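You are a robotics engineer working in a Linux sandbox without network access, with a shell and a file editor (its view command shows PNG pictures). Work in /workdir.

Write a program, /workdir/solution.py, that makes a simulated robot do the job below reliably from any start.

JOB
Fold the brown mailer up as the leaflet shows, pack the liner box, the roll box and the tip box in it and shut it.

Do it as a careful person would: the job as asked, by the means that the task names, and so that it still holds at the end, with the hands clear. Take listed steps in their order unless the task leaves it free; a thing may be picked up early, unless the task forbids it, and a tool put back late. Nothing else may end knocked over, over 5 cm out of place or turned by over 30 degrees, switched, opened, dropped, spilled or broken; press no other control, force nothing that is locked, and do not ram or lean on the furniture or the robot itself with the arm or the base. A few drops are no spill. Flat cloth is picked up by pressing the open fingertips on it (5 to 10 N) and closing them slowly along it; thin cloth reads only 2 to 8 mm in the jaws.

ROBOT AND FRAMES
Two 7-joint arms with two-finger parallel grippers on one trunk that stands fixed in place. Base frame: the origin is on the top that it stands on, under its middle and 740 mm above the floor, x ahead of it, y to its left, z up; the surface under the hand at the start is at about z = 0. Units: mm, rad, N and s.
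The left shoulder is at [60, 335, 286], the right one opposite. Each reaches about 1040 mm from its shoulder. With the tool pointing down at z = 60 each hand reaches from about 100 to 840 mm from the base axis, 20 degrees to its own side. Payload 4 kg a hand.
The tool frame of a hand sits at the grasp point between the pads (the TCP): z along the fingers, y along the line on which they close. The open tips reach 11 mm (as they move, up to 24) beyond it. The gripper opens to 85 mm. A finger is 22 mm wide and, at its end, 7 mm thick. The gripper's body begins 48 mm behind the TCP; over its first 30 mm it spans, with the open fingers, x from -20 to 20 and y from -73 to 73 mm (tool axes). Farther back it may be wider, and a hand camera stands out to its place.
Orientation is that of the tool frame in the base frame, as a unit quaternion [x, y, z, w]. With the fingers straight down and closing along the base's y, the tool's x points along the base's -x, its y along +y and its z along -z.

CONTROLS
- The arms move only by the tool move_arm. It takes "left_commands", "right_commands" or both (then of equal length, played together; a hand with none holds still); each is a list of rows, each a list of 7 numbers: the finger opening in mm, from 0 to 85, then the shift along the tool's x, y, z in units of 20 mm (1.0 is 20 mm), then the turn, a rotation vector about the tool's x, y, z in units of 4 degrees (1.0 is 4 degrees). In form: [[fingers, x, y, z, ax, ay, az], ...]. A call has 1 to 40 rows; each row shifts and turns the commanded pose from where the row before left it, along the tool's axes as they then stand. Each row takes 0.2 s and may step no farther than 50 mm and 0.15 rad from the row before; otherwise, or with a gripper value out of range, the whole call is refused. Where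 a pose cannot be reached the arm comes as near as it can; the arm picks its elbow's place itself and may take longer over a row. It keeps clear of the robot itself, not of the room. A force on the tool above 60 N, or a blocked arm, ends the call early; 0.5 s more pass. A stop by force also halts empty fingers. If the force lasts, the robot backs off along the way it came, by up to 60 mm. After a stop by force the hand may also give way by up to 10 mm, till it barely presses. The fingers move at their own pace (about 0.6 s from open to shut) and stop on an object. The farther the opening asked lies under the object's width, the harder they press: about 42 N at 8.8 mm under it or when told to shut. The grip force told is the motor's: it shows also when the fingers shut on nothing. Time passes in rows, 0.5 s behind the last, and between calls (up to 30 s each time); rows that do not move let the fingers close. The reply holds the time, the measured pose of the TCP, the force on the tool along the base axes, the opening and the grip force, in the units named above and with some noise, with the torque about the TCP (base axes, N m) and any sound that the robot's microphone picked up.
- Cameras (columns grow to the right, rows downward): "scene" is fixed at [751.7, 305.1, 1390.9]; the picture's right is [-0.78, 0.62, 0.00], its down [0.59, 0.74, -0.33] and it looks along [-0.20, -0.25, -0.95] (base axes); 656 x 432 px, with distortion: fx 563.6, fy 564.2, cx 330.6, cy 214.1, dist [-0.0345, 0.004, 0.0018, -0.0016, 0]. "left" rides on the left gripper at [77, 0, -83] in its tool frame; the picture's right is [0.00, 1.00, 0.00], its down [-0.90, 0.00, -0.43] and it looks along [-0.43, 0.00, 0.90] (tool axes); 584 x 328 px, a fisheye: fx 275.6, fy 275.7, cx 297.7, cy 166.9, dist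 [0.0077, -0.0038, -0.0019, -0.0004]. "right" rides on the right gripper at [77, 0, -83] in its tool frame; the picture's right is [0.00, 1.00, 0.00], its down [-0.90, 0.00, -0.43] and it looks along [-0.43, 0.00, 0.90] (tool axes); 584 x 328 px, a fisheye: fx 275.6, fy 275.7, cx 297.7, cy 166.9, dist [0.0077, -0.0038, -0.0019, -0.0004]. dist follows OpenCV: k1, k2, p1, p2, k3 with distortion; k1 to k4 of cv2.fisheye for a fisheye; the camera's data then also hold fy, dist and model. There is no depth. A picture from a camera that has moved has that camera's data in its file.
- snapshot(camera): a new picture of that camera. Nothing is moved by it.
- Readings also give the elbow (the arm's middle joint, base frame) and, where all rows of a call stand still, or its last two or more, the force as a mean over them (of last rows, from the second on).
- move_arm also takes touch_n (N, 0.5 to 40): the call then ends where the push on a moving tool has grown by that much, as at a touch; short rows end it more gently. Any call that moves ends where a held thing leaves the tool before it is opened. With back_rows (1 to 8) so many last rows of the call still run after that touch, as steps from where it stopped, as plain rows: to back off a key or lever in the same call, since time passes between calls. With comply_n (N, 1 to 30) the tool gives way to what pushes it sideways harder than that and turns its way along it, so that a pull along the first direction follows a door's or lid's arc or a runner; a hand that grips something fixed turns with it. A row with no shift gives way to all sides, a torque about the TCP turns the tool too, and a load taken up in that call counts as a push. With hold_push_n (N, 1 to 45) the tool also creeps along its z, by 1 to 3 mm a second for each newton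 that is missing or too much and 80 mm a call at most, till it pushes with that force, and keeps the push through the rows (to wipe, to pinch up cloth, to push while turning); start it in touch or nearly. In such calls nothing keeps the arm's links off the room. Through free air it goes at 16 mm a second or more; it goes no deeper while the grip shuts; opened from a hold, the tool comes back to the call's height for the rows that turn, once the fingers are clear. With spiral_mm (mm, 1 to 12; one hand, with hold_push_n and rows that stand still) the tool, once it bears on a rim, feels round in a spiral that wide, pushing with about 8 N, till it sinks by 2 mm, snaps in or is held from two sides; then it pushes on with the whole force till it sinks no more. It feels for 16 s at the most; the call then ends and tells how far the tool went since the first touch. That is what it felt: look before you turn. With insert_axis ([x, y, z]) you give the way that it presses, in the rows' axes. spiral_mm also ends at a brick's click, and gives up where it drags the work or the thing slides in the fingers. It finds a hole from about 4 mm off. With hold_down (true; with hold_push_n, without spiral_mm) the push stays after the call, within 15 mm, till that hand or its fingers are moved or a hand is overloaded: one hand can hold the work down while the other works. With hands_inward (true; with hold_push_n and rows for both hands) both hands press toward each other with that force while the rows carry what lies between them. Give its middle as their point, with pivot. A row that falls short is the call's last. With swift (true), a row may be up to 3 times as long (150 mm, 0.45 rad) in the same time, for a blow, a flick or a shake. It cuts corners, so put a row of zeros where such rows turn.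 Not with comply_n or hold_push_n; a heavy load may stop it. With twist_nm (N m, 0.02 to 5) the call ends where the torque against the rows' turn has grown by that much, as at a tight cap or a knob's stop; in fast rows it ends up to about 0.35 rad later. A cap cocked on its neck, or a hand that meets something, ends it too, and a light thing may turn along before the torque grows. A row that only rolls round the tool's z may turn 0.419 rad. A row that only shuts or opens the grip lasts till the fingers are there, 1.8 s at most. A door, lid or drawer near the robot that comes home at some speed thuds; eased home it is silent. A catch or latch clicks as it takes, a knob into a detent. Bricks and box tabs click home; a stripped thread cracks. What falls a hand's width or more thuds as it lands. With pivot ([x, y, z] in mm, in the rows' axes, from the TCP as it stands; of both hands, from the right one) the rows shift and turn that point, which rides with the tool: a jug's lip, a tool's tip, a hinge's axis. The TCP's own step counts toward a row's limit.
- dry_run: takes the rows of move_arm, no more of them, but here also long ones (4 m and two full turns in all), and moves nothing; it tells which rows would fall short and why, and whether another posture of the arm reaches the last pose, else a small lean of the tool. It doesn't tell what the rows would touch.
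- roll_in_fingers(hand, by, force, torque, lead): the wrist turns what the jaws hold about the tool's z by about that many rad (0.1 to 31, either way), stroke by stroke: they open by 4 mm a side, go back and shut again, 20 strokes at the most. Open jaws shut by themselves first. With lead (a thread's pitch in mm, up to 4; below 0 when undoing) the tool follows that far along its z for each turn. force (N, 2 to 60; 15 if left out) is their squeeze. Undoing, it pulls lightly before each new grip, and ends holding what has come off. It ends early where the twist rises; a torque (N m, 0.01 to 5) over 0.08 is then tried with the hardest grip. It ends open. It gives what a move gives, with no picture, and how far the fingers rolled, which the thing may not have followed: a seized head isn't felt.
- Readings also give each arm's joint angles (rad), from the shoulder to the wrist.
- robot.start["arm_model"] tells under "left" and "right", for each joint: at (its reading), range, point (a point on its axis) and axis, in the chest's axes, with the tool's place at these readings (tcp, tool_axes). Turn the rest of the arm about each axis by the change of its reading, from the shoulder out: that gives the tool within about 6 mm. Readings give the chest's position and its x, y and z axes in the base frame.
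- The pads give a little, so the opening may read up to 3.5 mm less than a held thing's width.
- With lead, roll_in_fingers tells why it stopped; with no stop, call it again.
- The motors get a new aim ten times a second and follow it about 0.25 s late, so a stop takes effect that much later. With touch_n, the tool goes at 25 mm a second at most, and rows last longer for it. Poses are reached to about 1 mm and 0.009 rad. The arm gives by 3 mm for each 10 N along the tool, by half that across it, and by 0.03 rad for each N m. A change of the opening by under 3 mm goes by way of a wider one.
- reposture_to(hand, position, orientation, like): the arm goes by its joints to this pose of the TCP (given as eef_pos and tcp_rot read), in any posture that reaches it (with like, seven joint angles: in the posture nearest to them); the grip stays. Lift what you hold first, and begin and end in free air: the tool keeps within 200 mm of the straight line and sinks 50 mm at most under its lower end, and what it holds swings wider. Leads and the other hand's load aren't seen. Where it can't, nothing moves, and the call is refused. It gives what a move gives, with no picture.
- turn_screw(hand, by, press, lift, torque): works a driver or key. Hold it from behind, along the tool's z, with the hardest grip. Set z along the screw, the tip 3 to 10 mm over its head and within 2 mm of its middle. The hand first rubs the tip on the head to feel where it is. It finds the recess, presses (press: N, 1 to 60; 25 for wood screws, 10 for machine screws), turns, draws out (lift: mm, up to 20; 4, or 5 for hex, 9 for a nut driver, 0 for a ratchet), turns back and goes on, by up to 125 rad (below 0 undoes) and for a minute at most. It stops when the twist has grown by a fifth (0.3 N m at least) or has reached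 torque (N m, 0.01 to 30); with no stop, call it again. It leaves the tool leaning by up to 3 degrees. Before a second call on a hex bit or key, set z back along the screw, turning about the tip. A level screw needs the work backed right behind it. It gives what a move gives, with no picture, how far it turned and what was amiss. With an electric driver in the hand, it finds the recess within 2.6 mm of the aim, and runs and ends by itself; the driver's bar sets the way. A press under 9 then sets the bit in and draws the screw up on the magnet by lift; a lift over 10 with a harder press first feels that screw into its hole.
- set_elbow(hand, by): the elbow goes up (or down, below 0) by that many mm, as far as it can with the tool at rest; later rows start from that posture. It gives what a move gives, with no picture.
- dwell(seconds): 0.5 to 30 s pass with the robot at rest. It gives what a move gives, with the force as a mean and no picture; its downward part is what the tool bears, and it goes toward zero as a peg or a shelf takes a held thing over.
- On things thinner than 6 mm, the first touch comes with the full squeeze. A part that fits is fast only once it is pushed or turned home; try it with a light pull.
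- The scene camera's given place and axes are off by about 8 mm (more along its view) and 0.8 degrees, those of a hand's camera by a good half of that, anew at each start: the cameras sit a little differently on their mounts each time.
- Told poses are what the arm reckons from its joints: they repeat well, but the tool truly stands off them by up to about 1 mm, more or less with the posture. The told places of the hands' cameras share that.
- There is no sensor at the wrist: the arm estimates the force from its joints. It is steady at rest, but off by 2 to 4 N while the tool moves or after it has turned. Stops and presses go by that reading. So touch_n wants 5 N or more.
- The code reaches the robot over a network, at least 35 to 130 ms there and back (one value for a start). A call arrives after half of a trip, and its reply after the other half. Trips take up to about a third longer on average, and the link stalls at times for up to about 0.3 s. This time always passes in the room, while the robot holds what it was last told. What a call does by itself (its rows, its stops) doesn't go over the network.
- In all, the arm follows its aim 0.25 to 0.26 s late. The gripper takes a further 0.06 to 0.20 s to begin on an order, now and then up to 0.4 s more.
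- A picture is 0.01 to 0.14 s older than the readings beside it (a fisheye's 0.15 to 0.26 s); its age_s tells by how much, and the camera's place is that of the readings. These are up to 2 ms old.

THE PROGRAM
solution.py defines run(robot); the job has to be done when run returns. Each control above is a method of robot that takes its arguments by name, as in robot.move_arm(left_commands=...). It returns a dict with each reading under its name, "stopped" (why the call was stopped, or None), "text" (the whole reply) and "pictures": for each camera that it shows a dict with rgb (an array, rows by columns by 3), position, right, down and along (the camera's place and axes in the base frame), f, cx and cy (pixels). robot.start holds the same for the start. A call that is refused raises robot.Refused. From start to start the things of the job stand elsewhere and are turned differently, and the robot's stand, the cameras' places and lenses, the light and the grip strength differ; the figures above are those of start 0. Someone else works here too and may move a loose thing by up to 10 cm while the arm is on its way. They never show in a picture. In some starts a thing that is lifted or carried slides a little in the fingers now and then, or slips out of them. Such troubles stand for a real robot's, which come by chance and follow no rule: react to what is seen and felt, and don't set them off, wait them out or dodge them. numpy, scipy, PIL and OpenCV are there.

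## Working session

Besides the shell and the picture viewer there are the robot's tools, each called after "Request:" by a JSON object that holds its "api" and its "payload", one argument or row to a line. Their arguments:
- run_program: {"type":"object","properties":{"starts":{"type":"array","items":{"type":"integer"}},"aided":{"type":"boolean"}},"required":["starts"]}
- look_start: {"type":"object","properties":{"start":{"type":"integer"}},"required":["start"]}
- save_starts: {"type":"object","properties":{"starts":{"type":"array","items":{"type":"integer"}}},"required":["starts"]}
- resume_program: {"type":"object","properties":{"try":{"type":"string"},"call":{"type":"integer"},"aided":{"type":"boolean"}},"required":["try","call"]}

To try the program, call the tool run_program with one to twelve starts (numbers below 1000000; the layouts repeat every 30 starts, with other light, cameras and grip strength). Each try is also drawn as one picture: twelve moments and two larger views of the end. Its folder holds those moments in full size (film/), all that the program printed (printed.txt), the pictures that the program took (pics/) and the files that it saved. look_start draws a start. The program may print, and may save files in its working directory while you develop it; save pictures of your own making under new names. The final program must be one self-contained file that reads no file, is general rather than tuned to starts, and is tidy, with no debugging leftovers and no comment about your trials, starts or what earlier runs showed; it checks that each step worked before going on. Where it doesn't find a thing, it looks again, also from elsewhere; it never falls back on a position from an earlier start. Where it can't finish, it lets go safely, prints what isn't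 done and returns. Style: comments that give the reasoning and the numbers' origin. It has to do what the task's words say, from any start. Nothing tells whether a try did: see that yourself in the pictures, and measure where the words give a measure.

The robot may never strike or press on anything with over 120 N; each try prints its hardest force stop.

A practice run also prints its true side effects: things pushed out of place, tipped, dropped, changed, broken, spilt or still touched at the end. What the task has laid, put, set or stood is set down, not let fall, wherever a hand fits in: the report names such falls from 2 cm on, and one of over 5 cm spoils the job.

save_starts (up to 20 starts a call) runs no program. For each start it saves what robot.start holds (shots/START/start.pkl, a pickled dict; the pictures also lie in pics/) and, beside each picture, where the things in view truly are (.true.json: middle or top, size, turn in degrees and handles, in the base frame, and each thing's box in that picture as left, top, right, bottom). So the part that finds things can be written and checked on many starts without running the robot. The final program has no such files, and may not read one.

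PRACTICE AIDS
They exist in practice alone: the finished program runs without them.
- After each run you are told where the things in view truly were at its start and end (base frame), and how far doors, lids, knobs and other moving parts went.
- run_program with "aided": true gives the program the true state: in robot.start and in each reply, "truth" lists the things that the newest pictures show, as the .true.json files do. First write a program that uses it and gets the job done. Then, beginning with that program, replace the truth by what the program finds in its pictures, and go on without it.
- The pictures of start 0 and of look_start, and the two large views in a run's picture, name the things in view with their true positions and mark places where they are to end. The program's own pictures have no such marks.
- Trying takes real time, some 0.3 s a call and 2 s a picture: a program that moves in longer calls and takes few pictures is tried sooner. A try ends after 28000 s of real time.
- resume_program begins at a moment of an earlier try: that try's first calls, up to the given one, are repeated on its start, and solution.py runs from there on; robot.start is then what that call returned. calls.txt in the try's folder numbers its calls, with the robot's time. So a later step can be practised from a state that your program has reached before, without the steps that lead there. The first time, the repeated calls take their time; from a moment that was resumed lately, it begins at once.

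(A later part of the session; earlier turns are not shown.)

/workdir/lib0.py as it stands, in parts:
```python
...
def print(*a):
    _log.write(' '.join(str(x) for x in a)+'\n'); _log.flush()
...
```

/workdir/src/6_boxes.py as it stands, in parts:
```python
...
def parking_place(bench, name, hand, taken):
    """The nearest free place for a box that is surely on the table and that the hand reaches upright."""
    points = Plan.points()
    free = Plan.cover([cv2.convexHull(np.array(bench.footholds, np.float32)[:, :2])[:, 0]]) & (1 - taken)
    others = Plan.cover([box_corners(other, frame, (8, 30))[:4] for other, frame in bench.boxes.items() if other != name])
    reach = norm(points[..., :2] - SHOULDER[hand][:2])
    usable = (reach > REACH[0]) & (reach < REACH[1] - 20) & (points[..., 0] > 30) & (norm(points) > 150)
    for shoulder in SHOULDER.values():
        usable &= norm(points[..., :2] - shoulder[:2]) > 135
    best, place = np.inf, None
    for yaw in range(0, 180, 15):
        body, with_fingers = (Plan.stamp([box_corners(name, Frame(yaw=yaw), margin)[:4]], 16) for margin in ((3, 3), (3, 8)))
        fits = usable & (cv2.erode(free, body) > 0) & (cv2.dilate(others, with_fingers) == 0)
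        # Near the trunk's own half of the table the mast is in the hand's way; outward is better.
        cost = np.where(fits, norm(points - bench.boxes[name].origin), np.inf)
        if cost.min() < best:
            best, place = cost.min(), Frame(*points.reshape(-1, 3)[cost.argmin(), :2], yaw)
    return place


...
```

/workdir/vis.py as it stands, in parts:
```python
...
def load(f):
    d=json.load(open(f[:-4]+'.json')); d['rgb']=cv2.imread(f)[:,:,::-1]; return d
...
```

```bash
cd /workdir; cat src/7_folds.py
```

```text
# --------------------------------------------------------------- the folds
#
# A crease springs back to about 0.63 of how far it was bent (less 7 degrees),
# and most of that set comes within 10 s.  So a fold that has to stand at 90 is
# bent to about 150 and held there.  A flat panel gives no hold from above: a
# fingertip is pressed against its edge, and friction carries the edge up while
# the other hand keeps the blank from sliding.

SET_TIME = 10


def feel_edge(arms, hand, inward, overhang=.3):
    """From 6 above the table beside a panel, feel for the table and then for the panel's edge.  Gives the tip there.

    Beyond the table's edge the tip goes to height `overhang` instead.
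    """
    if arms.feel(hand, 0, 0, -10):
        arms.go(hand, arms.pose(hand).shifted(0, 0, .3))
    else:
        arms.go(hand, arms.pose(hand).shifted(0, 0, overhang - arms.pose(hand).tip[2]))
    if not arms.feel(hand, *(17 * vec(*inward))):
        raise Trouble("felt no card's edge")
    return arms.pose(hand).tip


def hold_base(arms, hand, x, y, R):
    """Press the base on the table with 40 N, which resists some 20 N of sideways push."""
    arms.travel({hand: tip_over(x, y, 6, R)}, 130)
    arms.press(hand, 40)


def fold_front(bench, attempt):
    """The left hand raises the front wall, beside its thumb notch; the right one leans out of its way."""
    arms = bench.arms
    edge = vec(0, -130, 0)

    def at(angle, radius, tilt=15, off=-1.5):
        """The finger's side at that radius from the crease, the wall standing at that angle."""
        y = edge[1] + WALL - radius * cosd(angle) + off * sind(angle)
        z = edge[2] + HALF_CARD + radius * sind(angle) + off * cosd(angle)
        return tip_at((-30, y, z), lean(0, -tilt, 90), 0, (11, 0, 0))

    arms.travel({'right': tip_over(-10, 12, 6, lean(10, 42, 180)), 'left': at(0, 80, 0).shifted(0, 0, 6)}, 120)
    arms.press('right', 40)
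    if bench.mailer.angles['front'] < 20:
        edge = feel_edge(arms, 'left', (0, 1, 0)) + (0, 11, 0)
        # Aimed 11 inside the edge, the arm's give presses on it with some 13 N; the blank creeps a little.
        arms.go('left', *[at(0, 60, 0, -1.2)] * 3, step=3)
        creep = arms.tip('left')[1] + 10 - edge[1]
        arms.go('left', *[at(angle, 60 + angle / 60, 0, -1.2) for angle in range(4, 61, 8)])
        # Let go, the wall rests at about 28 degrees, and the finger gets under it.
        arms.go('left', at(60, 80, 0), at(40, 90, 8), at(8, 85), step=15)
        edge[1] += creep
    arms.go('left', at(20, 58), *[at(angle, 55) for angle in range(30, 155, 12)], *[at(155, 55)] * 3, step=15)
    arms.wait(SET_TIME)
    arms.go('left', *[at(angle, 55) for angle in range(145, 50, -12)], at(60, 100), step=20)
    arms.let_go('right')
    arms.go('right', arms.pose('right').shifted(0, 20, 55))


def fold_back(bench, attempt):
    """The right hand lifts the lid by the far edge of its wing, gets under it and raises the back wall."""
    arms = bench.arms
    # The wing's far edge, near its crease, and that edge's normal.
    corner, normal = vec(103, 232.7, 0), vec(.316, .949, 0)
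    square = upright(heading(normal))

    def at(x, y, z, to_x, to_y):
        return tip_at((x, y, z), lean(to_x, to_y, 90), 0, (-11, 0, 0))

    def under_lid(angle, radius, tilt):
        return at(106, HALF_WIDTH + radius * cosd(angle), HALF_CARD + radius * sind(angle), 18, tilt)

    def on_wall(angle, radius=55, tilt=32):
        return at(45, HALF_WIDTH + radius * cosd(angle) + HALF_CARD * sind(angle),
                  HALF_CARD + radius * sind(angle) - HALF_CARD * cosd(angle), 10, tilt)

    lifted = bench.mailer.angles['back'] + max(bench.mailer.angles['lid'], 0) > 15
    start = at(106, 330, 12, 18, 22) if lifted else tip_at(corner + 9 * normal + (0, 0, 6), square, 0, (-11, 0, 0))
    arms.travel({'left': tip_over(45, -20, 6, lean(-10, -15, -90)), 'right': start}, 300 if lifted else 130)
    arms.press('left', 40)
    if not lifted:
        # A lid that overhangs the table droops a little.
        edge = feel_edge(arms, 'right', -normal, (-3, .3, -7)[attempt % 3]) - 11 * normal

        def lifting(angle, preload=8):
            arm = turn((1, 0, 0), angle) @ (vec(0, 102.6, -1.2) - preload * normal)
            return tip_at(edge - (0, 102.6, -1.2) + arm, square, 0, (-11, 0, 0))

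        arms.go('right', *[lifting(0)] * 3, step=3)
        arms.go('right', *[lifting(angle) for angle in range(3, 46, 6)])
        arms.go('right', lifting(45, -10), at(106, 248, 35, 10, 12), step=15)
    arms.go('right', at(106, 245, 12, 18, 22), under_lid(6, 170, 22), under_lid(15, 165, 24), under_lid(28, 162, 28),
            under_lid(40, 158, 32), under_lid(52, 152, 37), step=15)
    # The tip slides down the lid's outside to the back wall, leaning the way it goes so as not to catch in a crease.
    arms.go('right', at(106, 152, 119, -8, 37), at(50, 152, 118, -8, 37), step=15)
    arms.go('right', at(45, 141, 70, 10, 37), at(45, 130, 28, 10, 37), at(45, 124, 17, 10, 37), on_wall(24, 62, 37),
            on_wall(35, 61, 37), on_wall(48, 58, 37), on_wall(62, 55, 37), step=10)
    arms.go('right', *map(on_wall, (76, 88, 100, 112, 124, 136, 147, 160, 160, 160)), step=15)
    arms.wait(SET_TIME)
    away = on_wall(75).shifted(0, 90, 30)
    arms.go('right', *map(on_wall, range(150, 70, -12)), away, away.shifted(170, 50, 30), step=20)
    arms.let_go('left')


# An ear's lower edge runs 2 mm over the flat side wall and jams on it if the
# wall it hangs on is tipped.  So the finger pushes low at first, leaning away.
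# Per step: the ear's angle, the contact's distance from its crease and height, the hand's lean outward and to +Y.
EAR_STROKES = {
    'back ear': ((0, 50, 20, 31, -7), (25, 50, 23, 28, -7), (50, 47, 28, 22, -9), (80, 44, 30, 15, -9),
                 (110, 42, 30, 12, -7), (135, 42, 30, 10, -7), (155, 42, 30, 10, -10)),
    'front ear': ((0, 48, 12, -9, -13), (25, 48, 15, -3, -13), (50, 46, 24, 4, -10), (80, 42, 28, 10, -3),
                  (110, 42, 28, 12, 2), (135, 42, 28, 12, 4), (153, 42, 28, 12, 5)),
}


def fold_ears(bench, side):
    """Swing both ears of one side in, while the other hand holds the base."""
    arms, hand = bench.arms, HAND[side]
    hold_base(arms, OTHER[hand], -side * 37, 0, lean(-side, 0, -90))
    for ear, end in (('back ear', 1), ('front ear', -1)):
        if bench.mailer.angles[ear, side] > 70:
            continue
        # At the back the hand comes in under the wing, with its camera outward.
        azimuth = 90 - 90 * side if end > 0 else -90
        x, y, z, to_x, to_y = (146, 112, 22, 32, -10) if end > 0 else (140, -114, 11, -10, -13)
        behind = tip_at((side * x, y, z), lean(side * to_x, to_y, azimuth))
        stroke = []
        for angle, radius, height, to_x, to_y in EAR_STROKES[ear]:
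            R = turn((1, 0, 0), end * (89 if angle < 30 else 87)) @ turn((0, 1, 0), -side * angle)
            point = vec(side * 95, end * HALF_WIDTH, HALF_CARD) + R @ (side * radius, end * height, -HALF_CARD)
            stroke.append(tip_against(point, -R[:, 2], lean(side * to_x, to_y, azimuth)))
        arms.go(hand, *arms.over(hand, behind.shifted(side * 45, 0, 10) if end > 0 else behind, 110), behind)
        arms.go(hand, behind.shifted(0, -end * 21, 0), *stroke[:3], step=10)
        arms.go(hand, *stroke[3:], stroke[-1], step=15)
        arms.wait(SET_TIME)
        arms.go(hand, *stroke[5:2:-1], stroke[3].shifted(side * 25, 0, 0), stroke[3].shifted(side * 45, 0, 70), step=25)
    arms.let_go(OTHER[hand])


def square_walls(arms, side):
    """Push the lid, with the back wall, and then the front wall upright.

    A side wall only rolls over the ears if these stand at 86 degrees or more.
    Creases keep any angle within some 7 degrees of their rest, and a lid bent
    forward once no longer weighs the back wall down.
    """
    hand = HAND[side]

    def behind_lid(y, z):
        return tip_at((side * 70, y, z), upright(-90), 0, (11, 0, 0))

    def about_foot(angle):
        return behind_lid(HALF_WIDTH + 215 * cosd(angle), 215 * sind(angle))

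    def about_rim(angle):
        return behind_lid(56.5 + 150 * cosd(angle) + HALF_CARD * sind(angle), RIM + 150 * sind(angle))

    def before_wall(y, z=50):
        return tip_at((side * 75, y, z), lean(side * 8, -3, -90), 0, (-11, 0, 0))

    arms.go(hand, *arms.over(hand, about_foot(33).shifted(side * 150, 0, 0), 300), about_foot(33))
    arms.go(hand, *map(about_foot, range(39, 82, 7)), *map(about_rim, (90, 100, 108, 116, 116)), step=15)
    above = about_rim(65).shifted(0, 0, 70)
    arms.go(hand, *map(about_rim, (100, 85, 65)), above, above.shifted(side * 130, -100, 0))
    arms.travel({hand: before_wall(-100)}, 110)
    arms.go(hand, before_wall(-60), before_wall(-60), before_wall(-80), step=10)
    arms.go(hand, before_wall(-80, 110))


def fold_side(bench, side):
    """Raise a side wall and roll it in over the ears till its tabs click.  The hand stays pressing on it."""
    arms, hand = bench.arms, HAND[side]

    def at(x, z, tilt, gap=0):
        """The back of the inner finger at (x, z); when open, the inner pad's face is `gap` short of the other."""
        return tip_at((side * x, -6, z), lean(side * tilt, 0, -90), gap, (0, side * (gap / 2 + 7), 0))

    def pads(outer, inner):
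        """The two pads' tips at these (x, z)."""
        span, (x, z) = vec(*outer) - inner, (vec(*outer) + inner) / 2
        return tip_at((side * x, -6, z), lean(-side * heading(span), 0, -90), float(norm(span)))

    def on_outer_wall(angle, radius, tilt=35):
        return at(HALF_LENGTH + radius * cosd(angle), HALF_CARD + radius * sind(angle), tilt)

    def astride(y, z, tilt):
        return tip_at((side * 95, y, z), lean(0, -tilt, -90), 7)

    arms.travel({hand: at(256, 6, 0)}, 110)
    x, _, z = feel_edge(arms, hand, (-side, 0, 0))

    def lifting(angle, radius=66):
        """The inner wall's crease is 73 inside the felt edge; 7 of preload make some 9 N."""
        return at(side * x - 7 - 73 + radius * cosd(angle) + 1.2 * sind(angle),
                  z + HALF_CARD + radius * sind(angle) - 1.2 * cosd(angle), 0)

    arms.go(hand, *[lifting(0)] * 3, step=3)
    arms.go(hand, *map(lifting, range(4, 69, 8)))
    # The inner wall now rests at about 28 degrees: get under it and raise the outer wall by it.
    arms.go(hand, lifting(68, 85), at(240, 70, 5), at(258, 30, 12), at(255, 10, 15), at(230, 12, 15), at(215, 24, 20),
            at(200, 36, 24), at(186, 48, 28), on_outer_wall(38, 100, 32), on_outer_wall(50, 100),
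            on_outer_wall(62, 100), on_outer_wall(74, 102), on_outer_wall(85, 105), step=15)
    # The inner finger stays on the inner wall while the outer one opens down behind the outer wall ...
    arms.go(hand, *[at(107, 106, 35, gap) for gap in (10, 20, 30, 40, 50, 60, 70, 70, 70)])
    arms.go(hand, at(90, 110, 35, 70), at(72, 110, 35, 70), pads((117, 65), (60, 105)), step=10)
    # ... and then sweeps the inner wall down against it.
    arms.go(hand, *(pads(outer, inner) for outer, inner in (
        ((112, 58), (53, 92)), ((107, 52), (49, 79)), ((104, 46), (49, 66)), ((102, 42), (53, 55)),
        ((101, 38), (60, 45)), ((101, 35), (69, 38)), ((100.5, 33), (78, 33)), ((100.5, 32), (84, 32)),
        ((100.5, 32), (84, 32)), *[((100, 32), (89, 32))] * 3)))
    # The wall's top is still aslant.  Leaning along the wall, the hand presses it down with its knuckles.
    clicks = arms.clicks
    arms.go(hand, astride(-6, 32, 0), astride(-6, 32, 0), astride(8, 26, 10), astride(20, 18, 20), astride(20, 18, 20))
    for newtons in (35, 44):
        arms.press(hand, newtons)
        if arms.clicks > clicks:
            break
    else:
        raise Trouble('the side wall did not click')
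    latched = {('outer wall', side): 90, ('wall top', side): 90, ('inner wall', side): 90,
               ('front ear', side): 90, ('back ear', side): 90}
    bench.mailer.angles.update(latched)
    bench.mailer.fixed.update(latched)


def leave_side(arms, side):
    hand = HAND[side]
    arms.let_go(hand, 30)
    arms.go(hand, tip_at((side * 95, -10, 115), lean(0, -10, -90), 30))


# With the walls up, the lid's place is given by its elevation: 0 when shut, 90 upright.

def on_lid(elevation, along):
    """(y, z) in the lid's middle plane, that far from its crease."""
    return vec(HALF_WIDTH, RIM) + along * vec(-cosd(elevation), sind(elevation))


def on_tuck(elevation, fold, along):
    """(y, z) in the tuck flap's middle plane, that far from its crease, with the flap folded by that angle."""
    return on_lid(elevation, LID_LENGTH) + along * vec(-cosd(elevation - fold), sind(elevation - fold))


def tuck_grip(side, elevation, fold, gap, back=0):
    """The fingers over the tuck flap from its free edge, their tips 16 short of its crease."""
    R = lean(0, elevation - fold - 90, 90 - 90 * side)
    y, z = on_tuck(elevation, fold, 16 + back)
    return Pose(vec(side * 32, y - .5, z) - 24 * R[:, 2], R, gap)


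def grip_tuck(bench, side):
    """Pinch the tuck flap with the lid leaning back at 103 degrees, which leaves room for the other hand."""
    arms, hand = bench.arms, HAND[side]
    arms.go(hand, *arms.over(hand, tuck_grip(side, 103, 0, 85, 70), 300), tuck_grip(side, 103, 0, 85))
    arms.go(hand, *[tuck_grip(side, 103, 0, gap) for gap in (60, 40, 20, 8, 0, 0)])
    if arms.gap(hand) < 1.2:
        raise Trouble('missed the tuck flap')


# Per step: the wing's angle and the hand's lean outward and to +Y.
WING_STROKE = ((-25, 22, 22), (0, 22, 22), (20, 22, 18), (45, 22, 10), (70, 22, 2), (95, 22, -4),
               (120, 20, -9), (140, 16, -12), (160, 10, -13))


def fold_wing(bench, side):
    """Fold one wing in.  The lid's crease is the weaker, so the other hand holds the lid and presses the mailer down by it."""
    arms, hand = bench.arms, HAND[side]
    grip_tuck(bench, -side)
    arms.press(OTHER[hand], 16, tuck_grip(-side, 103, 0, 0).R[:, 2])
    outward, inside = vec(side, 0, 0), vec(0, -sind(103), -cosd(103))
    stroke = []
    for angle, to_x, to_y in WING_STROKE:
        normal = outward * sind(angle) - inside * cosd(angle)
        point = vec(side * 87, *on_lid(103, 60)) + 45 * (outward * cosd(angle) + inside * sind(angle))
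        stroke.append(tip_against(point + HALF_CARD * normal, normal, lean(side * to_x, to_y, -90)))
    beside = stroke[0].shifted(side * 75, 0, 0)
    arms.go(hand, *arms.over(hand, beside.shifted(0, -130, 0), 160), beside, stroke[0])
    arms.go(hand, *stroke[1:4], step=10)
    arms.go(hand, *stroke[4:], stroke[-1], step=12)
    arms.wait(SET_TIME)
    arms.go(hand, *stroke[7:3:-1], stroke[4].shifted(side * 25, 0, 0), stroke[4].shifted(side * 70, -50, 30), step=20)
    arms.let_go(OTHER[hand], 40)
    arms.go(OTHER[hand], tuck_grip(-side, 103, 0, 40, 75))


def fold_tuck(bench, attempt):
    """Bend the tuck flap forward with the right hand, the lid giving way backward; the left holds the side wall."""
    arms = bench.arms

    def astride(z, gap):
        return tip_at((-94.7, -22, z), lean(0, -22, -90), gap)

    arms.travel({'left': astride(85, 28).shifted(0, -10, 0)}, 130)
    arms.go('left', astride(48, 28), *[astride(48, 3)] * 3, step=15)
    arms.press('left', 20)
    grip_tuck(bench, 1)
    arms.go('right', *[tuck_grip(1, *angles, 0) for angles in
                       ((105, 12), (110, 25), (116, 38), (122, 52), (128, 68), (133, 84), (135, 100), (135, 100))], step=10)
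    arms.wait(SET_TIME)
    arms.go('right', *[tuck_grip(1, *angles, 0) for angles in ((130, 85), (118, 70), (104, 58))], step=15)
    arms.go('right', *[tuck_grip(1, 104, 58, gap) for gap in (10, 25, 40)], tuck_grip(1, 104, 58, 40, 70), step=20)
    arms.let_go('left', 28)
    arms.go('left', astride(100, 28).shifted(0, -20, 0))


def shut_lid(bench, attempt):
    """Bring the lid down between the open fingers: one on the lid, one bending the tuck flap in behind the front wall."""
    arms = bench.arms

    def outside(elevation):
        return HALF_CARD * vec(sind(elevation), cosd(elevation))

    def pushing(elevation, short, slope, gap):
        """The rear pad on the lid, that far short of the tuck's crease, the pads' line rising toward it at `slope`."""
        pad = on_lid(elevation, LID_LENGTH - short) + outside(elevation)
        return tip_at((25, *(pad - gap / 2 * vec(cosd(slope), sind(slope)))), lean(0, -slope, 0), gap)

    def bending(elevation, fold, short, along):
        """The same, with the front pad on the tuck flap."""
        span = (on_lid(elevation, LID_LENGTH - short) + outside(elevation)
                - on_tuck(elevation, fold, along) - outside(elevation - fold))
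        return pushing(elevation, short, heading(span), float(norm(span)))

    # The left hand holds the mailer by the outer edge of its wall's top, out of the lid's way.
    arms.travel({'left': tip_at((-103, -35, 82), lean(-22, -3, 180))}, 130)
    arms.press('left', 25)
    start = pushing(112, 12, -15, 85)
    arms.go('right', *arms.over('right', start.shifted(0, 0, 80), 270), start)
    arms.go('right', pushing(100, 16, -15, 85), pushing(85, 20, -15, 85), pushing(70, 20, -15, 85),
            pushing(55, 18, -22, 85), pushing(46, 15, -25, 80), *[pushing(46, 15, -25, 58)] * 2, step=15)
    # The flap clears the front wall only when bent to 106..113 degrees; at 113 it meets the wings.
    arms.go('right', bending(45, 55, 15, 48), bending(44, 70, 22, 48), bending(42, 85, 32, 48), bending(40, 100, 40, 47),
            *[bending(38, 113, 46, 46)] * 2, step=6)
    arms.go('right', bending(33, 113, 46, 46), bending(28, 112, 46, 43), step=4)
    arms.go('right', bending(24, 106, 46, 34), pushing(21, 46, 5, 60), pushing(14, 45, -8, 70), pushing(7, 40, -10, 70), step=6)
    arms.go('right', pushing(2, 40, -10, 70), pushing(-1, 40, -10, 70), step=3)
    # Only friction holds the lid shut; resting here lets its crease relax.
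    arms.wait(SET_TIME)
    arms.go('right', pushing(-1, 40, -10, 70).shifted(0, 0, 40), step=10)
    arms.let_go('left')
```

```bash
cd /workdir; cat dev.py t3.py tv.py mont.py; ls runs | tail -5; ls runs/$(ls runs | tail -1)
```

```text
# ================= dev tail
import time as _t, pickle as _pk, glob as _gl, traceback as _tb, sys as _sy
np.set_printoptions(precision=1,suppress=True,linewidth=200)
_log=open('log.txt','w'); _T={}; _A={}; _N=[0]; _B=[None]; _t0=_t.time()
def log(*a):
    _log.write(' '.join(str(x) for x in a)+'\n'); _log.flush()
print=log
def _short(n):
    w=n.replace('brown mailer','').split(); return ''.join(x[0] for x in w).upper() if len(w)>1 else w[0]
_KEY={'FW':'front','BW':'back','lid':'lid','TF':'tuck',**{c+k:(n,s) for c,s in(('R',1),('L',-1)) for k,n in(('FE','front ear'),('BE','back ear'),('LW','wing'),('OW','outer wall'),('WT','wall top'),('IW','inner wall'))}}
def _truth(reply):
    o=''
    for t in reply.get('truth',[]):
        _T[t['name']]=t
        if 'now' in t:
            k=_short(t['name'])
            if abs(_A.get(k,0)-t['now'])>=1.5: o+=f"{k} {t['now']:.0f} "; _A[k]=t['now']
    return o
def _merr(f):
    if 'brown mailer' not in _T or f is None: return ''
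    m=_T['brown mailer']; d=f.into(vec(*m['centre'])); return f"M[{d[0]:.0f} {d[1]:.0f} y{wrap(m['yaw']-f.yaw):.0f}"+(f" t{m['tilt']}]" if m['tilt'] else ']')
_call=Arms.call
def call(s,control,**k):
    r=_call(s,control,**k); _N[0]+=1; o=f'#{_N[0]}'; ch=_truth(r)
    fr=_sy._getframe(1)
    while fr.f_code.co_name in('play','move','go','feel','travel','press','wait','view','let_go'): fr=fr.f_back
    if control=='move_arm':
        for h in HANDS:
            if h+'_commands' in k:
                o+=f" {h[0].upper()}{np.round(s.tip(h)).astype(int)} F{np.round(vec(*r[h+'_contact_force'])@s.frame.R).astype(int)}"+(f' g{s.gap(h):.0f}' if .6<s.gap(h)<84 else '')
    ex=[l for l in r['text'].split('\n') if not l.startswith(('t:','left_','right_','chest','hardest','stops so')) and 'as much as was asked' not in l and control!='snapshot']
    if control!='snapshot' or ch: log(o,fr.f_code.co_name if control!='dwell' else 'dwell','|',_merr(_B[0].mailer.frame),ch,'TEXT '+' '.join(ex)[:200] if ex else '')
    return r
Arms.call=call
_can=Arms.can_reach
def can_reach(s,p):
    real=s.robot
    class R:
        Refused=real.Refused
        def dry_run(_,**k):
            r=real.dry_run(**k)
            if 'every row is in reach' not in r['text']: log('   DRY',r['text'][:260].replace('\n',' '))
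            return r
    s.robot=R()
    try: return _can(s,p)
    finally: s.robot=real
Arms.can_reach=can_reach
_fit=Mailer.fit
def fit(s,views,free=(),*a,**k):
    q=_fit(s,views,free,*a,**k); inv={v:k for k,v in _KEY.items()}
    log(f'FIT {q:.2f} at {s.frame.origin[:2]} {wrap(s.frame.yaw):.1f} true-est',_merr(s.frame),' '.join(f"{inv[n]} {s.angles[n]:.0f}"+(f"/{_A.get(inv[n],0):.0f}" if _T else '') for n in free))
    _pk.dump((s.frame.origin,s.frame.yaw,s.angles,s.mounts,free,dict(_A),_T.get('brown mailer'),[(v.camera,v.picture) for v in views]),open(f'fit{_N[0]:03d}.pkl','wb'))
    return q
Mailer.fit=fit
def _wrapbox(f):
    def g(bench,name,*a):
        r=f(bench,name,*a); b=bench.boxes[name]; t=_T.get(name)
        log(f.__name__,name,r,b.origin[:2],f'{b.yaw:.0f}',*(['err',b.origin[:2]-t['centre'][:2],f"{wrap(b.yaw-t['yaw'],180):.0f}"] if t and f.__name__!='pack' else [bench.mailer.frame.into(vec(*t['centre'])),t['yaw'],t['tilt']] if t else []))
        return r
    return g
hover_over=_wrapbox(hover_over); park=_wrapbox(park); pack=_wrapbox(pack)
def _state(b):
    m,a=b.mailer,b.arms; F=lambda f:(f.origin[0],f.origin[1],f.yaw)
    return dict(n=_N[0],frame=F(m.frame),angles=m.angles,fixed=m.fixed,mounts=m.mounts,boxes={k:F(f) for k,f in b.boxes.items()},aim={h:tuple(p) for h,p in a.aim.items()},foot=b.footholds,A=_A)
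def dev(robot,first=0,last=99,src=None):
    b=Bench(robot); _B[0]=b; _truth(robot.start)
    if src:
        S=_pk.load(open(_gl.glob(f'/workdir/runs/{src}/state{first}.pkl')[0],'rb')); m=b.mailer
        m.frame=Frame(*S['frame']); m.angles,m.fixed,m.mounts=S['angles'],S['fixed'],S['mounts']; b.boxes={k:Frame(*f) for k,f in S['boxes'].items()}
        b.arms.aim={h:Pose(*p) for h,p in S['aim'].items()}; b.arms.frame=m.frame; b.footholds=S['foot']; _N[0]=S['n']; _A.update(S['A'])
    for i,(name,step) in enumerate(STEPS):
        if not first<=i<=last: continue
        log(f'=== {i} {name} after call {_N[0]} wall {_t.time()-_t0:.0f}')
        try: step(b)
        except Exception as e:
            log('ABORT',repr(e),'' if isinstance(e,(GiveUp,Trouble)) else _tb.format_exc()[-900:]); return
        _pk.dump(_state(b),open(f'state{i+1}.pkl','wb'))
    log(f'END call {_N[0]} wall {_t.time()-_t0:.0f}',{k:round(v) for k,v in _A.items()})
exec(open('tv.py').read())
class B: pass
for n in range(30):
    T=truth(n); F=lambda k:Frame(*T[k]['centre'][:2],T[k]['yaw']); b=B(); b.mailer=Mailer(); m=b.mailer; m.frame=F('brown mailer'); b.boxes={k:F(k) for k in BOXES}; t0=time.time()
    b.footholds=[s+45*vec(cosd(a),sind(a),0) for s in SHOULDER.values() for a in range(0,360,45)]+[vec(-40,0,0),*flat_outlines(m.frame)[0],*(f.origin for f in b.boxes.values())]
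    def way(d):
        room=swept_room(slide_path(m.frame,d)); return [k for k,f in b.boxes.items() if np.any(Plan.cover([box_corners(k,f)[:4]])&room)]
    d=min((1,-1),key=lambda d:70*len(way(d))+d*(WORKPLACE.yaw-m.frame.yaw)%360); o=f'{n} dir{d}'
    path=slide_path(m.frame,d)
    for k in way(d):
        h,az=choose_grip(b,k)[0]; p=parking_place(b,k,h,cv2.dilate(swept_room(path),disc(2))); o+=f' {k[0]}:{h[0]}'+(f'({p.origin[0]:.0f},{p.origin[1]:.0f},{p.yaw})' if p else ' NONE')
        if p: b.boxes[k]=p
    o+=' |'
    for i in range(5):
        S=cage_strokes(slide_path(m.frame,d))
        if not S: o+=' STUCK'; break
        fr,g=S[0]; m.frame=fr[-1]; o+=f" {g['right'][0][:2]}{'f'*(g['left'][1]+g['right'][1])}->{m.frame.yaw:.0f} l{max(cage_pose(h,f,*g[h])[1] for h in HANDS for f in fr)}"
        if norm(m.frame.origin-WORKPLACE.origin)<1: break
    o+=' | '+' '.join(f"{k[0]}:{choose_grip(b,k)[0][0][0]}{reaching(choose_grip(b,k)[0][0],b.boxes[k].origin,0)[1]}" for k in BOXES)
    print(o,f'{time.time()-t0:.1f}s')
import glob,pickle,json,time,sys
exec(''.join(open(f).read() for f in sorted(glob.glob('/workdir/src/*.py'))))
from vis import load
np.set_printoptions(precision=1,suppress=True,linewidth=200)
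def truth(n):
    T={}
    for c in('scene','left','right'):
        for t in json.load(open(f'shots/{n}/pics/000_{c}.true.json'))['things']: T[t['name']]=t
    return T
def draw(m,v,k=1):
    im=np.ascontiguousarray(np.asarray(v.picture['rgb'],np.uint8)[:,:,::-1]); im=cv2.resize(im,None,fx=k,fy=k,interpolation=cv2.INTER_CUBIC)
    p=m.pixels(v,m.frame,m.angles); i,nn,at,f=outline_offsets(v,p,3); q=p.reshape(-1,2)[i]
    for a,b,ok in zip(q,at,f): cv2.circle(im,tuple(np.round((a+.5)*k-.5).astype(int).tolist()),1,(0,255,0) if ok and norm(a-b)<2 else (0,0,255),-1)
    return im
import sys,glob,cv2,numpy as np
# mont.py run cam [first last] [crop x0 y0 x1 y1] 
run=sorted(glob.glob('runs/*'))[-1] if sys.argv[1]=='-' else glob.glob('runs/'+sys.argv[1]+'*')[0]
f=sorted(glob.glob(f'{run}/pics/*{sys.argv[2]}.png')); a=[int(x) for x in sys.argv[3:]]
f=f[a[0]:(a[1] or None)] if a else f
o=[]
for x in f:
    im=cv2.imread(x)
    if len(a)>2: im=im[a[3]:a[5],a[2]:a[4]]
    w=440 if len(f)>4 else 640
    im=cv2.resize(im,(w,int(w*im.shape[0]/im.shape[1])),interpolation=cv2.INTER_CUBIC)
    im=cv2.resize(im,(w,o[0].shape[0])) if o else im
    im=np.clip(im*1.3,0,255).astype(np.uint8)
    cv2.putText(im,x.split('/')[-1][:-4],(2,14),0,.5,(0,255,255),1); o.append(im)
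k=3 if len(f)>4 else min(2,len(f))
while len(o)%k: o.append(o[0]*0)
cv2.imwrite('v/a.png',np.vstack([np.hstack(o[i:i+k]) for i in range(0,len(o),k)]))
040_start21
040_start23
040_start26
040_start3
040_start8
calls.txt
film
film.png
log.txt
pics
printed.txt
solution.py
states.pkl
```

```bash
cd /workdir; python - <<'E'
s=open('src/6_boxes.py').read()
s=s.replace("cv2.convexHull(np.array(bench.footholds, np.float32)[:, :2])[:, 0]","cv2.convexHull(np.float32([point[:2] for point in bench.footholds]))[:, 0]")
s=s.replace("        # Near the trunk's own half of the table the mast is in the hand's way; outward is better.\n","")
open('src/6_boxes.py','w').write(s)
E
time python t3.py
```

```text
0 dir1 r:r(200,290,165) l:r(125,180,60) | (-124, 134.5)->181 l0 (124, 134.5)->270 l0 | r:r0 t:r4 l:r0 0.3s
1 dir1 r:r(170,240,45) l:r(100,140,60) | (-124, 134.5)->182 l0 (124, 134.5)->270 l0 | r:r0 t:r0 l:r0 0.4s
2 dir1 l:r(215,305,165) | (-124, 134.5)->181 l0 (124, 134.5)->270 l0 | r:r0 t:r0 l:r0 0.2s
3 dir-1 r:r(175,240,45) l:r(105,145,60) | (-161.5, -68.5)->-15 l0 (124, 134.5)->-90 l0 | r:r0 t:r0 l:r0 0.3s
4 dir1 | (161.5, 68.5)f->270 l0 | r:r0 t:r0 l:r0 0.1s
5 dir1 r:r(175,240,45) l:r(95,130,60) | (-124, 134.5)->186 l0 (124, 134.5)->270 l0 | r:r0 t:r0 l:r0 0.2s
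6 dir1 r:r(75,130,90) t:r NONE l:r NONE | (-124, 134.5)->183 l0 (124, 134.5)->270 l0 | r:r0 t:r0 l:r0 0.3s
7 dir1 r:r(90,125,60) l:r(185,265,15) | (-124, 134.5)->183 l0 (124, 134.5)->270 l0 | r:r0 t:r0 l:r0 0.2s
8 dir1 r:r(90,125,75) t:r NONE | (-124, 134.5)->184 l0 (124, 134.5)->270 l0 | r:r0 t:r0 l:r0 0.2s
9 dir1 r:r(140,220,75) | (-124, 134.5)->182 l0 (124, 134.5)->270 l0 | r:r0 t:r0 l:r0 0.2s
10 dir-1 | (-124, 134.5)->-6 l0 (124, 134.5)->-90 l0 | r:r0 t:r0 l:r0 0.1s
11 dir1 l:r(120,200,45) | (-124, 134.5)->183 l0 (124, 134.5)->270 l0 | r:r0 t:r6 l:r0 0.2s
12 dir1 r:r(90,125,60) l:r(150,225,45) | (-124, 134.5)->182 l0 (124, 134.5)->270 l0 | r:r0 t:r0 l:r0 0.3s
13 dir1 r:r(610,-225,45) | (161.5, 68.5)f->270 l0 | r:r0 t:r0 l:r0 0.2s
14 dir1 r:r NONE | (-124, 134.5)->182 l0 (124, 134.5)->270 l0 | r:r0 t:r6 l:r0 0.2s
15 dir-1 r:r(225,280,30) l:l(90,-125,105) | (-124, 134.5)->-6 l3 (124, 134.5)->-90 l0 | r:r0 t:r0 l:l0 0.3s
16 dir1 r:r(90,125,75) | (161.5, 68.5)f->270 l0 | r:r0 t:r0 l:r0 0.2s
17 dir-1 l:r(650,-180,60) | (-124, 134.5)->-6 l0 (124, 134.5)->-90 l0 | r:r0 t:r4 l:r0 0.2s
18 dir1 r:r(125,185,60) l:r(35,200,60) | (-124, 134.5)->182 l0 (124, 134.5)->270 l0 | r:r0 t:r0 l:r0 0.3s
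19 dir-1 r:r(175,240,45) l:r(100,155,45) | (-161.5, -68.5)->-16 l8 (124, 134.5)->-90 l0 | r:r0 t:r0 l:r0 0.3s
20 dir1 r:r(165,200,150) | (124, 134.5)->-90 l0 | r:r0 t:r0 l:r0 0.1s
21 dir1 | (-124, 134.5)->183 l3 (124, 134.5)->270 l0 | r:r3 t:r0 l:r0 0.2s
22 dir1 l:r(205,285,150) | (161.5, 68.5)f->270 l0 | r:r0 t:r0 l:r0 0.2s
23 dir1 l:r NONE | (-124, 134.5)->183 l0 (124, 134.5)->270 l0 | r:r0 t:r0 l:r0 0.2s
24 dir1 r:r(120,180,60) | (-124, 134.5)->186 l0 (124, 134.5)->270 l0 | r:r0 t:r0 l:r0 0.2s
25 dir1 l:r(110,155,60) | (-124, 134.5)->182 l0 (124, 134.5)->270 l0 | r:r0 t:r0 l:r0 0.2s
26 dir1 r:r(175,240,45) l:r(100,140,60) | (-124, 134.5)->186 l0 (124, 134.5)->270 l0 | r:r0 t:r0 l:r0 0.3s
27 dir1 l:r(195,240,135) | (124, 134.5)->-90 l0 | r:r0 t:r0 l:r0 0.1s
28 dir1 l:r(95,130,60) | (-124, 134.5)->183 l0 (124, 134.5)->270 l0 | r:r0 t:r0 l:r0 0.2s
29 dir1 r:r(105,160,75) | (161.5, 68.5)f->270 l0 | r:r0 t:r0 l:r0 0.2s
real	0m7.400s
user	0m6.869s
sys	0m0.368s
```

```bash
cd /workdir; cat lay.py tab.py; cat vis.py; python -c "
import json
for t in json.load(open('shots/6/pics/000_scene.true.json'))['things']: print(t)
"
```

```text
import sys,json,numpy as np,cv2
from vis import *
half=[(0,-130),(96,-130),(125,-126),(150,-112),(150,-60),(246,-55),(246,55),(150,60),(150,112),(125,126),(96,130),(100,135),(125,150),(150,182),(150,217),(87,238),(83,300),(70,309)]
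OUT=np.array(half+[(-x,y) for x,y in half[::-1]],float)
def tr(c,yaw,P):
    a=np.radians(yaw); return np.array(c)+P@np.array([[np.cos(a),np.sin(a)],[-np.sin(a),np.cos(a)]])
o=[];res=3.6
xr=(-750,500);yr=(-100,900)
for n in map(int,sys.argv[1:]):
    c=load(f'shots/{n}/pics/000_scene.png')
    im=ortho(c,np.zeros(3),np.array([0,-1,0.]),np.array([1.,0,0]),(-500,750),yr,res).copy()
    im=np.clip(im*(150/np.percentile(im,80)),0,255).astype(np.uint8)
    px=lambda P:np.stack([(-P[:,1]+500)/res,(900-P[:,0])/res],1).astype(np.int32)
    cv2.polylines(im,[px(tr((335,0),-90,OUT))],True,(0,255,0),1)
    t=np.linspace(0,6.3,60); cv2.polylines(im,[px(np.stack([387+268*np.cos(t),268*np.sin(t)],1))],True,(255,0,0),1)
    cv2.putText(im,str(n),(3,14),0,.5,(255,255,0),1); o.append(im[:,:,::-1])
while len(o)%4:o.append(o[0]*0)
cv2.imwrite('v/a.png',np.vstack([np.hstack(o[i:i+4]) for i in range(0,len(o),4)]))
import json,pickle,numpy as np
for n in range(30):
    T=json.load(open(f'shots/{n}/pics/000_scene.true.json'))
    T=T if isinstance(T,list) else T.get('things',T)
    D={t['name']:t for t in T}
    s=f'{n:2d} '
    for k in('brown mailer','liner box','roll box','tip box','leaflet'):
        t=D.get(k); s+=f"{k[:3]} {t['centre'][0]:4.0f},{t['centre'][1]:4.0f}/{t['yaw']:4.0f} | " if t else f'{k[:3]} ---------------| '
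    print(s)
S=pickle.load(open('shots/0/start.pkl','rb'))
print(S.keys()); print(S['arm_model']['left'])
print(D['leaflet'])
import numpy as np, cv2, json, glob
def load(f):
    d=json.load(open(f[:-4]+'.json')); d['rgb']=cv2.imread(f)[:,:,::-1]; return d
def project(c,P):
    P=np.asarray(P,float); A=np.array([c['right'],c['down'],c['along']]); q=(P-np.array(c['position']))@A.T
    k=c['dist']
    if c['model']=='fisheye':
        r=np.hypot(q[...,0],q[...,1])+1e-9; t=np.arctan2(r,q[...,2]); t2=t*t
        s=t*(1+t2*(k[0]+t2*(k[1]+t2*(k[2]+t2*k[3]))))/r
        x,y=q[...,0]*s,q[...,1]*s
    else:
        a,b=q[...,0]/q[...,2],q[...,1]/q[...,2]; r2=a*a+b*b; s=1+r2*(k[0]+r2*(k[1]+r2*k[4]))
        x=a*s+2*k[2]*a*b+k[3]*(r2+2*a*a); y=b*s+k[2]*(r2+2*b*b)+2*k[3]*a*b
    return np.stack([c['cx']+c['f']*x,c['cy']+c['fy']*y],-1)
def ortho(c,o,X,Y,xr,yr,res):
    xs=np.arange(xr[0],xr[1],res); ys=np.arange(yr[1],yr[0],-res)
    P=o+xs[None,:,None]*X+ys[:,None,None]*Y
    uv=project(c,P).astype(np.float32)
    return cv2.remap(np.ascontiguousarray(c['rgb']),uv[...,0],uv[...,1],cv2.INTER_CUBIC)
def grid(im,xr,yr,res,st=10):
    im=im.copy(); ov=im.copy()
    for x in range(int(np.ceil(xr[0]/st)*st),xr[1],st):
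        u=int(round((x-xr[0])/res)); cv2.line(ov,(u,0),(u,im.shape[0]),(0,255,255) if x%50==0 else (255,255,255),1)
    for y in range(int(np.ceil(yr[0]/st)*st),yr[1],st):
        v=int(round((yr[1]-y)/res)); cv2.line(ov,(0,v),(im.shape[1],v),(0,255,255) if y%50==0 else (255,255,255),1)
    im=cv2.addWeighted(im,.8,ov,.2,0)
    for x in range(int(np.ceil(xr[0]/50)*50),xr[1],50): cv2.putText(im,str(x),(int((x-xr[0])/res),12),0,.45,(255,255,0),1)
    for y in range(int(np.ceil(yr[0]/50)*50),yr[1],50): cv2.putText(im,str(y),(0,int((yr[1]-y)/res)),0,.45,(255,255,0),1)
    return im
{'name': 'brown mailer', 'centre': [414.0, -127.0, 2.0], 'size': [196.0, 118.0, 3.0], 'yaw': 145.0, 'tilt': 0, 'foot_top_z': [0.0, 3.0], 'box': [282, 168, 360, 217]}
{'name': 'liner box', 'centre': [183.0, 171.0, 8.0], 'size': [110.0, 40.0, 16.0], 'yaw': 65.0, 'tilt': 0, 'foot_top_z': [0.0, 16.0], 'box': [447, 219, 470, 263]}
{'name': 'brown mailer inside', 'top': [412.0, -130.0, 3.0], 'size': [152.0, 91.0], 'yaw': 145.0}
{'name': 'roll box', 'centre': [110.0, -41.0, 8.0], 'size': [85.0, 44.0, 16.0], 'yaw': -137.0, 'tilt': 0, 'foot_top_z': [0.0, 16.0], 'box': [424, 141, 448, 176]}
{'name': 'tip box', 'centre': [682.0, -257.0, 8.0], 'size': [75.0, 46.0, 16.0], 'yaw': 100.0, 'tilt': 0, 'foot_top_z': [0.0, 16.0], 'box': [191, 188, 225, 222]}
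{'name': 'brown mailer front wall', 'centre': [469.0, -50.0, 2.0], 'moves': 'turns', 'axis': [0.81, -0.58, 0.0], 'pivot': [448.0, -79.0, 2.0], 'now': 0.0, 'shut_open': [90.0, 0.0], 'box': [282, 213, 357, 244]}
{'name': 'brown mailer lid', 'centre': [305.0, -279.0, 2.0], 'moves': 'turns', 'axis': [-0.81, 0.58, 0.0], 'pivot': [339.0, -233.0, 2.0], 'now': -0.0, 'shut_open': [90.0, 0.0], 'box': [291, 101, 360, 146]}
{'name': 'brown mailer left lid wing', 'centre': [398.0, -345.0, 2.0], 'handles': [[414.0, -370.0, 2.0]], 'moves': 'turns', 'axis': [-0.58, -0.81, 0.0], 'pivot': [377.0, -328.0, 2.0], 'now': 0.0, 'shut_open': [90.0, 0.0], 'box': [269, 103, 294, 141]}
{'name': 'brown mailer right front ear', 'centre': [369.0, 20.0, 2.0], 'handles': [[350.0, 28.0, 2.0]], 'moves': 'turns', 'axis': [0.58, 0.81, 0.0], 'pivot': [392.0, 6.0, 2.0], 'now': -0.0, 'shut_open': [90.0, 0.0], 'box': [355, 218, 378, 243]}
{'name': 'brown mailer left front ear', 'centre': [567.0, -121.0, 2.0], 'handles': [[581.0, -136.0, 2.0]], 'moves': 'turns', 'axis': [-0.58, -0.81, 0.0], 'pivot': [547.0, -104.0, 2.0], 'now': -0.0, 'shut_open': [90.0, 0.0], 'box': [262, 213, 284, 240]}
{'name': 'brown mailer back wall', 'centre': [359.0, -204.0, 2.0], 'moves': 'turns', 'axis': [-0.81, 0.58, 0.0], 'pivot': [380.0, -175.0, 2.0], 'now': -0.0, 'shut_open': [90.0, 0.0], 'box': [287, 142, 360, 173]}
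{'name': 'brown mailer left back ear', 'centre': [459.0, -273.0, 2.0], 'handles': [[478.0, -282.0, 2.0]], 'moves': 'turns', 'axis': [-0.58, -0.81, 0.0], 'pivot': [436.0, -259.0, 2.0], 'now': 0.0, 'shut_open': [90.0, 0.0], 'box': [266, 143, 288, 168]}
{'name': 'brown mailer tuck flap', 'centre': [254.0, -352.0, 2.0], 'handles': [[240.0, -372.0, 2.0]], 'moves': 'turns', 'axis': [-0.81, 0.58, 0.0], 'pivot': [272.0, -326.0, 2.0], 'now': -0.0, 'shut_open': [90.0, 0.0], 'box': [296, 79, 358, 104]}
{'name': 'brown mailer right lid wing', 'centre': [213.0, -213.0, 2.0], 'handles': [[184.0, -207.0, 2.0]], 'moves': 'turns', 'axis': [0.58, 0.81, 0.0], 'pivot': [235.0, -228.0, 2.0], 'now': 0.0, 'shut_open': [90.0, 0.0], 'box': [357, 107, 382, 145]}
{'name': 'brown mailer right back ear', 'centre': [261.0, -132.0, 2.0], 'handles': [[247.0, -117.0, 2.0]], 'moves': 'turns', 'axis': [0.58, 0.81, 0.0], 'pivot': [282.0, -149.0, 2.0], 'now': 0.0, 'shut_open': [90.0, 0.0], 'box': [359, 147, 380, 173]}
{'name': 'brown mailer left outer wall', 'centre': [523.0, -204.0, 2.0], 'moves': 'turns', 'axis': [-0.58, -0.81, 0.0], 'pivot': [494.0, -184.0, 2.0], 'now': -0.0, 'shut_open': [90.0, 0.0], 'box': [255, 167, 286, 213]}
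```

```bash
cd /workdir; python lay.py 6 8 14 23 13 17 15 3 19 26 18 21; python tab.py | head -30
```

```text
 0 bro  446, -82/ 127 | lin  195, 149/ 158 | rol  295, 279/ 147 | tip  786,-224/-128 | lea  616,-482/ 163 | 
 1 bro  485, -69/ 108 | lin  282, 117/ -31 | rol  190, 224/ -11 | tip  753,-335/-122 | lea ---------------| 
 2 bro  339,   5/ 137 | lin  281, 309/ -13 | rol   44, 179/ -31 | tip  692,-251/  47 | lea ---------------| 
 3 bro  354,-222/  89 | lin  233,  77/ -12 | rol  379, 158/ -86 | tip  261,-588/  21 | lea ---------------| 
 4 bro  393,  -9/ 168 | lin   49, 141/ 178 | rol  219, 239/  96 | tip  663,-253/ 125 | lea ---------------| 
 5 bro  404,  22/ 121 | lin  126, 104/-166 | rol  217, 256/ -87 | tip  710,-156/-100 | lea ---------------| 
 6 bro  414,-127/ 145 | lin  183, 171/  65 | rol  110, -41/-137 | tip  682,-257/ 100 | lea ---------------| 
 7 bro  474,  -1/ 139 | lin  236, 302/ -36 | rol  157,  83/ -26 | tip  754,-184/ 104 | lea ---------------| 
 8 bro  395,  87/ 150 | lin  179, 329/  44 | rol  108,  94/  88 | tip  659,-103/-139 | lea ---------------| 
 9 bro  493, -22/  90 | lin  203, 329/  93 | rol  274, 229/-147 | tip  685,-145/-156 | lea ---------------| 
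10 bro  465, -42/  44 | lin   71, 118/  22 | rol  192, 316/  73 | tip  633,-209/ -43 | lea  484,-512/ 143 | 
11 bro  369, -13/ 115 | lin  121, 201/-179 | rol  225, 287/ -65 | tip  806,-302/  -6 | lea ---------------| 
12 bro  434,-169/ 143 | lin  317, 144/ 165 | rol  133, -33/  31 | tip  551,-423/-148 | lea ---------------| 
13 bro  418, -52/ 170 | lin  114, 187/  36 | rol  336, 153/-147 | tip  729,-257/  43 | lea ---------------| 
14 bro  413, -12/ 152 | lin   74, 179/ -87 | rol  249, 207/ -47 | tip  786,-144/ -60 | lea ---------------| 
15 bro  461,-206/  59 | lin  460, 267/-120 | rol  371,  94/ -50 | tip  504,-520/-146 | lea ---------------| 
16 bro  433,  -4/ 167 | lin  147, 247/   6 | rol  136,  10/ -66 | tip  685,-275/-131 | lea ---------------| 
17 bro  430,-117/  34 | lin  163, 234/ 147 | rol   91, 179/ 135 | tip  788,-206/ -67 | lea ---------------| 
18 bro  418,-176/ 104 | lin  163,  22/ 106 | rol  221, 116/ -77 | tip  723,-428/ -26 | lea  498,-649/ 148 | 
19 bro  257,-190/  72 | lin  440,  20/-120 | rol  372, 153/ -29 | tip  280,-626/ -42 | lea ---------------| 
20 bro  318,-115/-114 | lin  179, 309/-124 | rol  246, 234/  46 | tip  611,-369/  38 | lea ---------------| 
21 bro  416, 159/ 130 | lin   39, 121/  95 | rol  192, 385/   0 | tip  668,-297/  50 | lea ---------------| 
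22 bro  480,  46/ 172 | lin  245, 307/ -42 | rol   72, 147/ 101 | tip  721,-230/ 168 | lea ---------------| 
23 bro  509, -80/ 120 | lin  172,  30/  78 | rol   95, 165/ 154 | tip  754,-200/-105 | lea ---------------| 
24 bro  451,-105/ 116 | lin  201, 265/-122 | rol  357, 197/ -59 | tip  715,-273/ -97 | lea ---------------| 
25 bro  437, -50/ 103 | lin  135, 132/ 178 | rol  188, 348/-142 | tip  738,-267/ -22 | lea ---------------| 
26 bro  481,-153/ 111 | lin  304, 103/ -91 | rol  516,  52/-158 | tip  442,-582/-135 | lea ---------------| 
27 bro  315,  -7/-126 | lin  215, 253/ -14 | rol   52, 146/   5 | tip  642,-301/ 150 | lea ---------------| 
28 bro  496, -21/ 144 | lin  200,  25/  67 | rol  187, 276/ -15 | tip  758,-259/-159 | lea ---------------| 
29 bro  391,  -6/ 170 | lin  178, 243/ -19 | rol  373, 245/  -6 | tip  710,-311/-115 | lea ---------------| Traceback (most recent call last):
  File "/workdir/tab.py", line 12, in <module>
    print(D['leaflet'])
          ~^^^^^^^^^^^
KeyError: 'leaflet'
```

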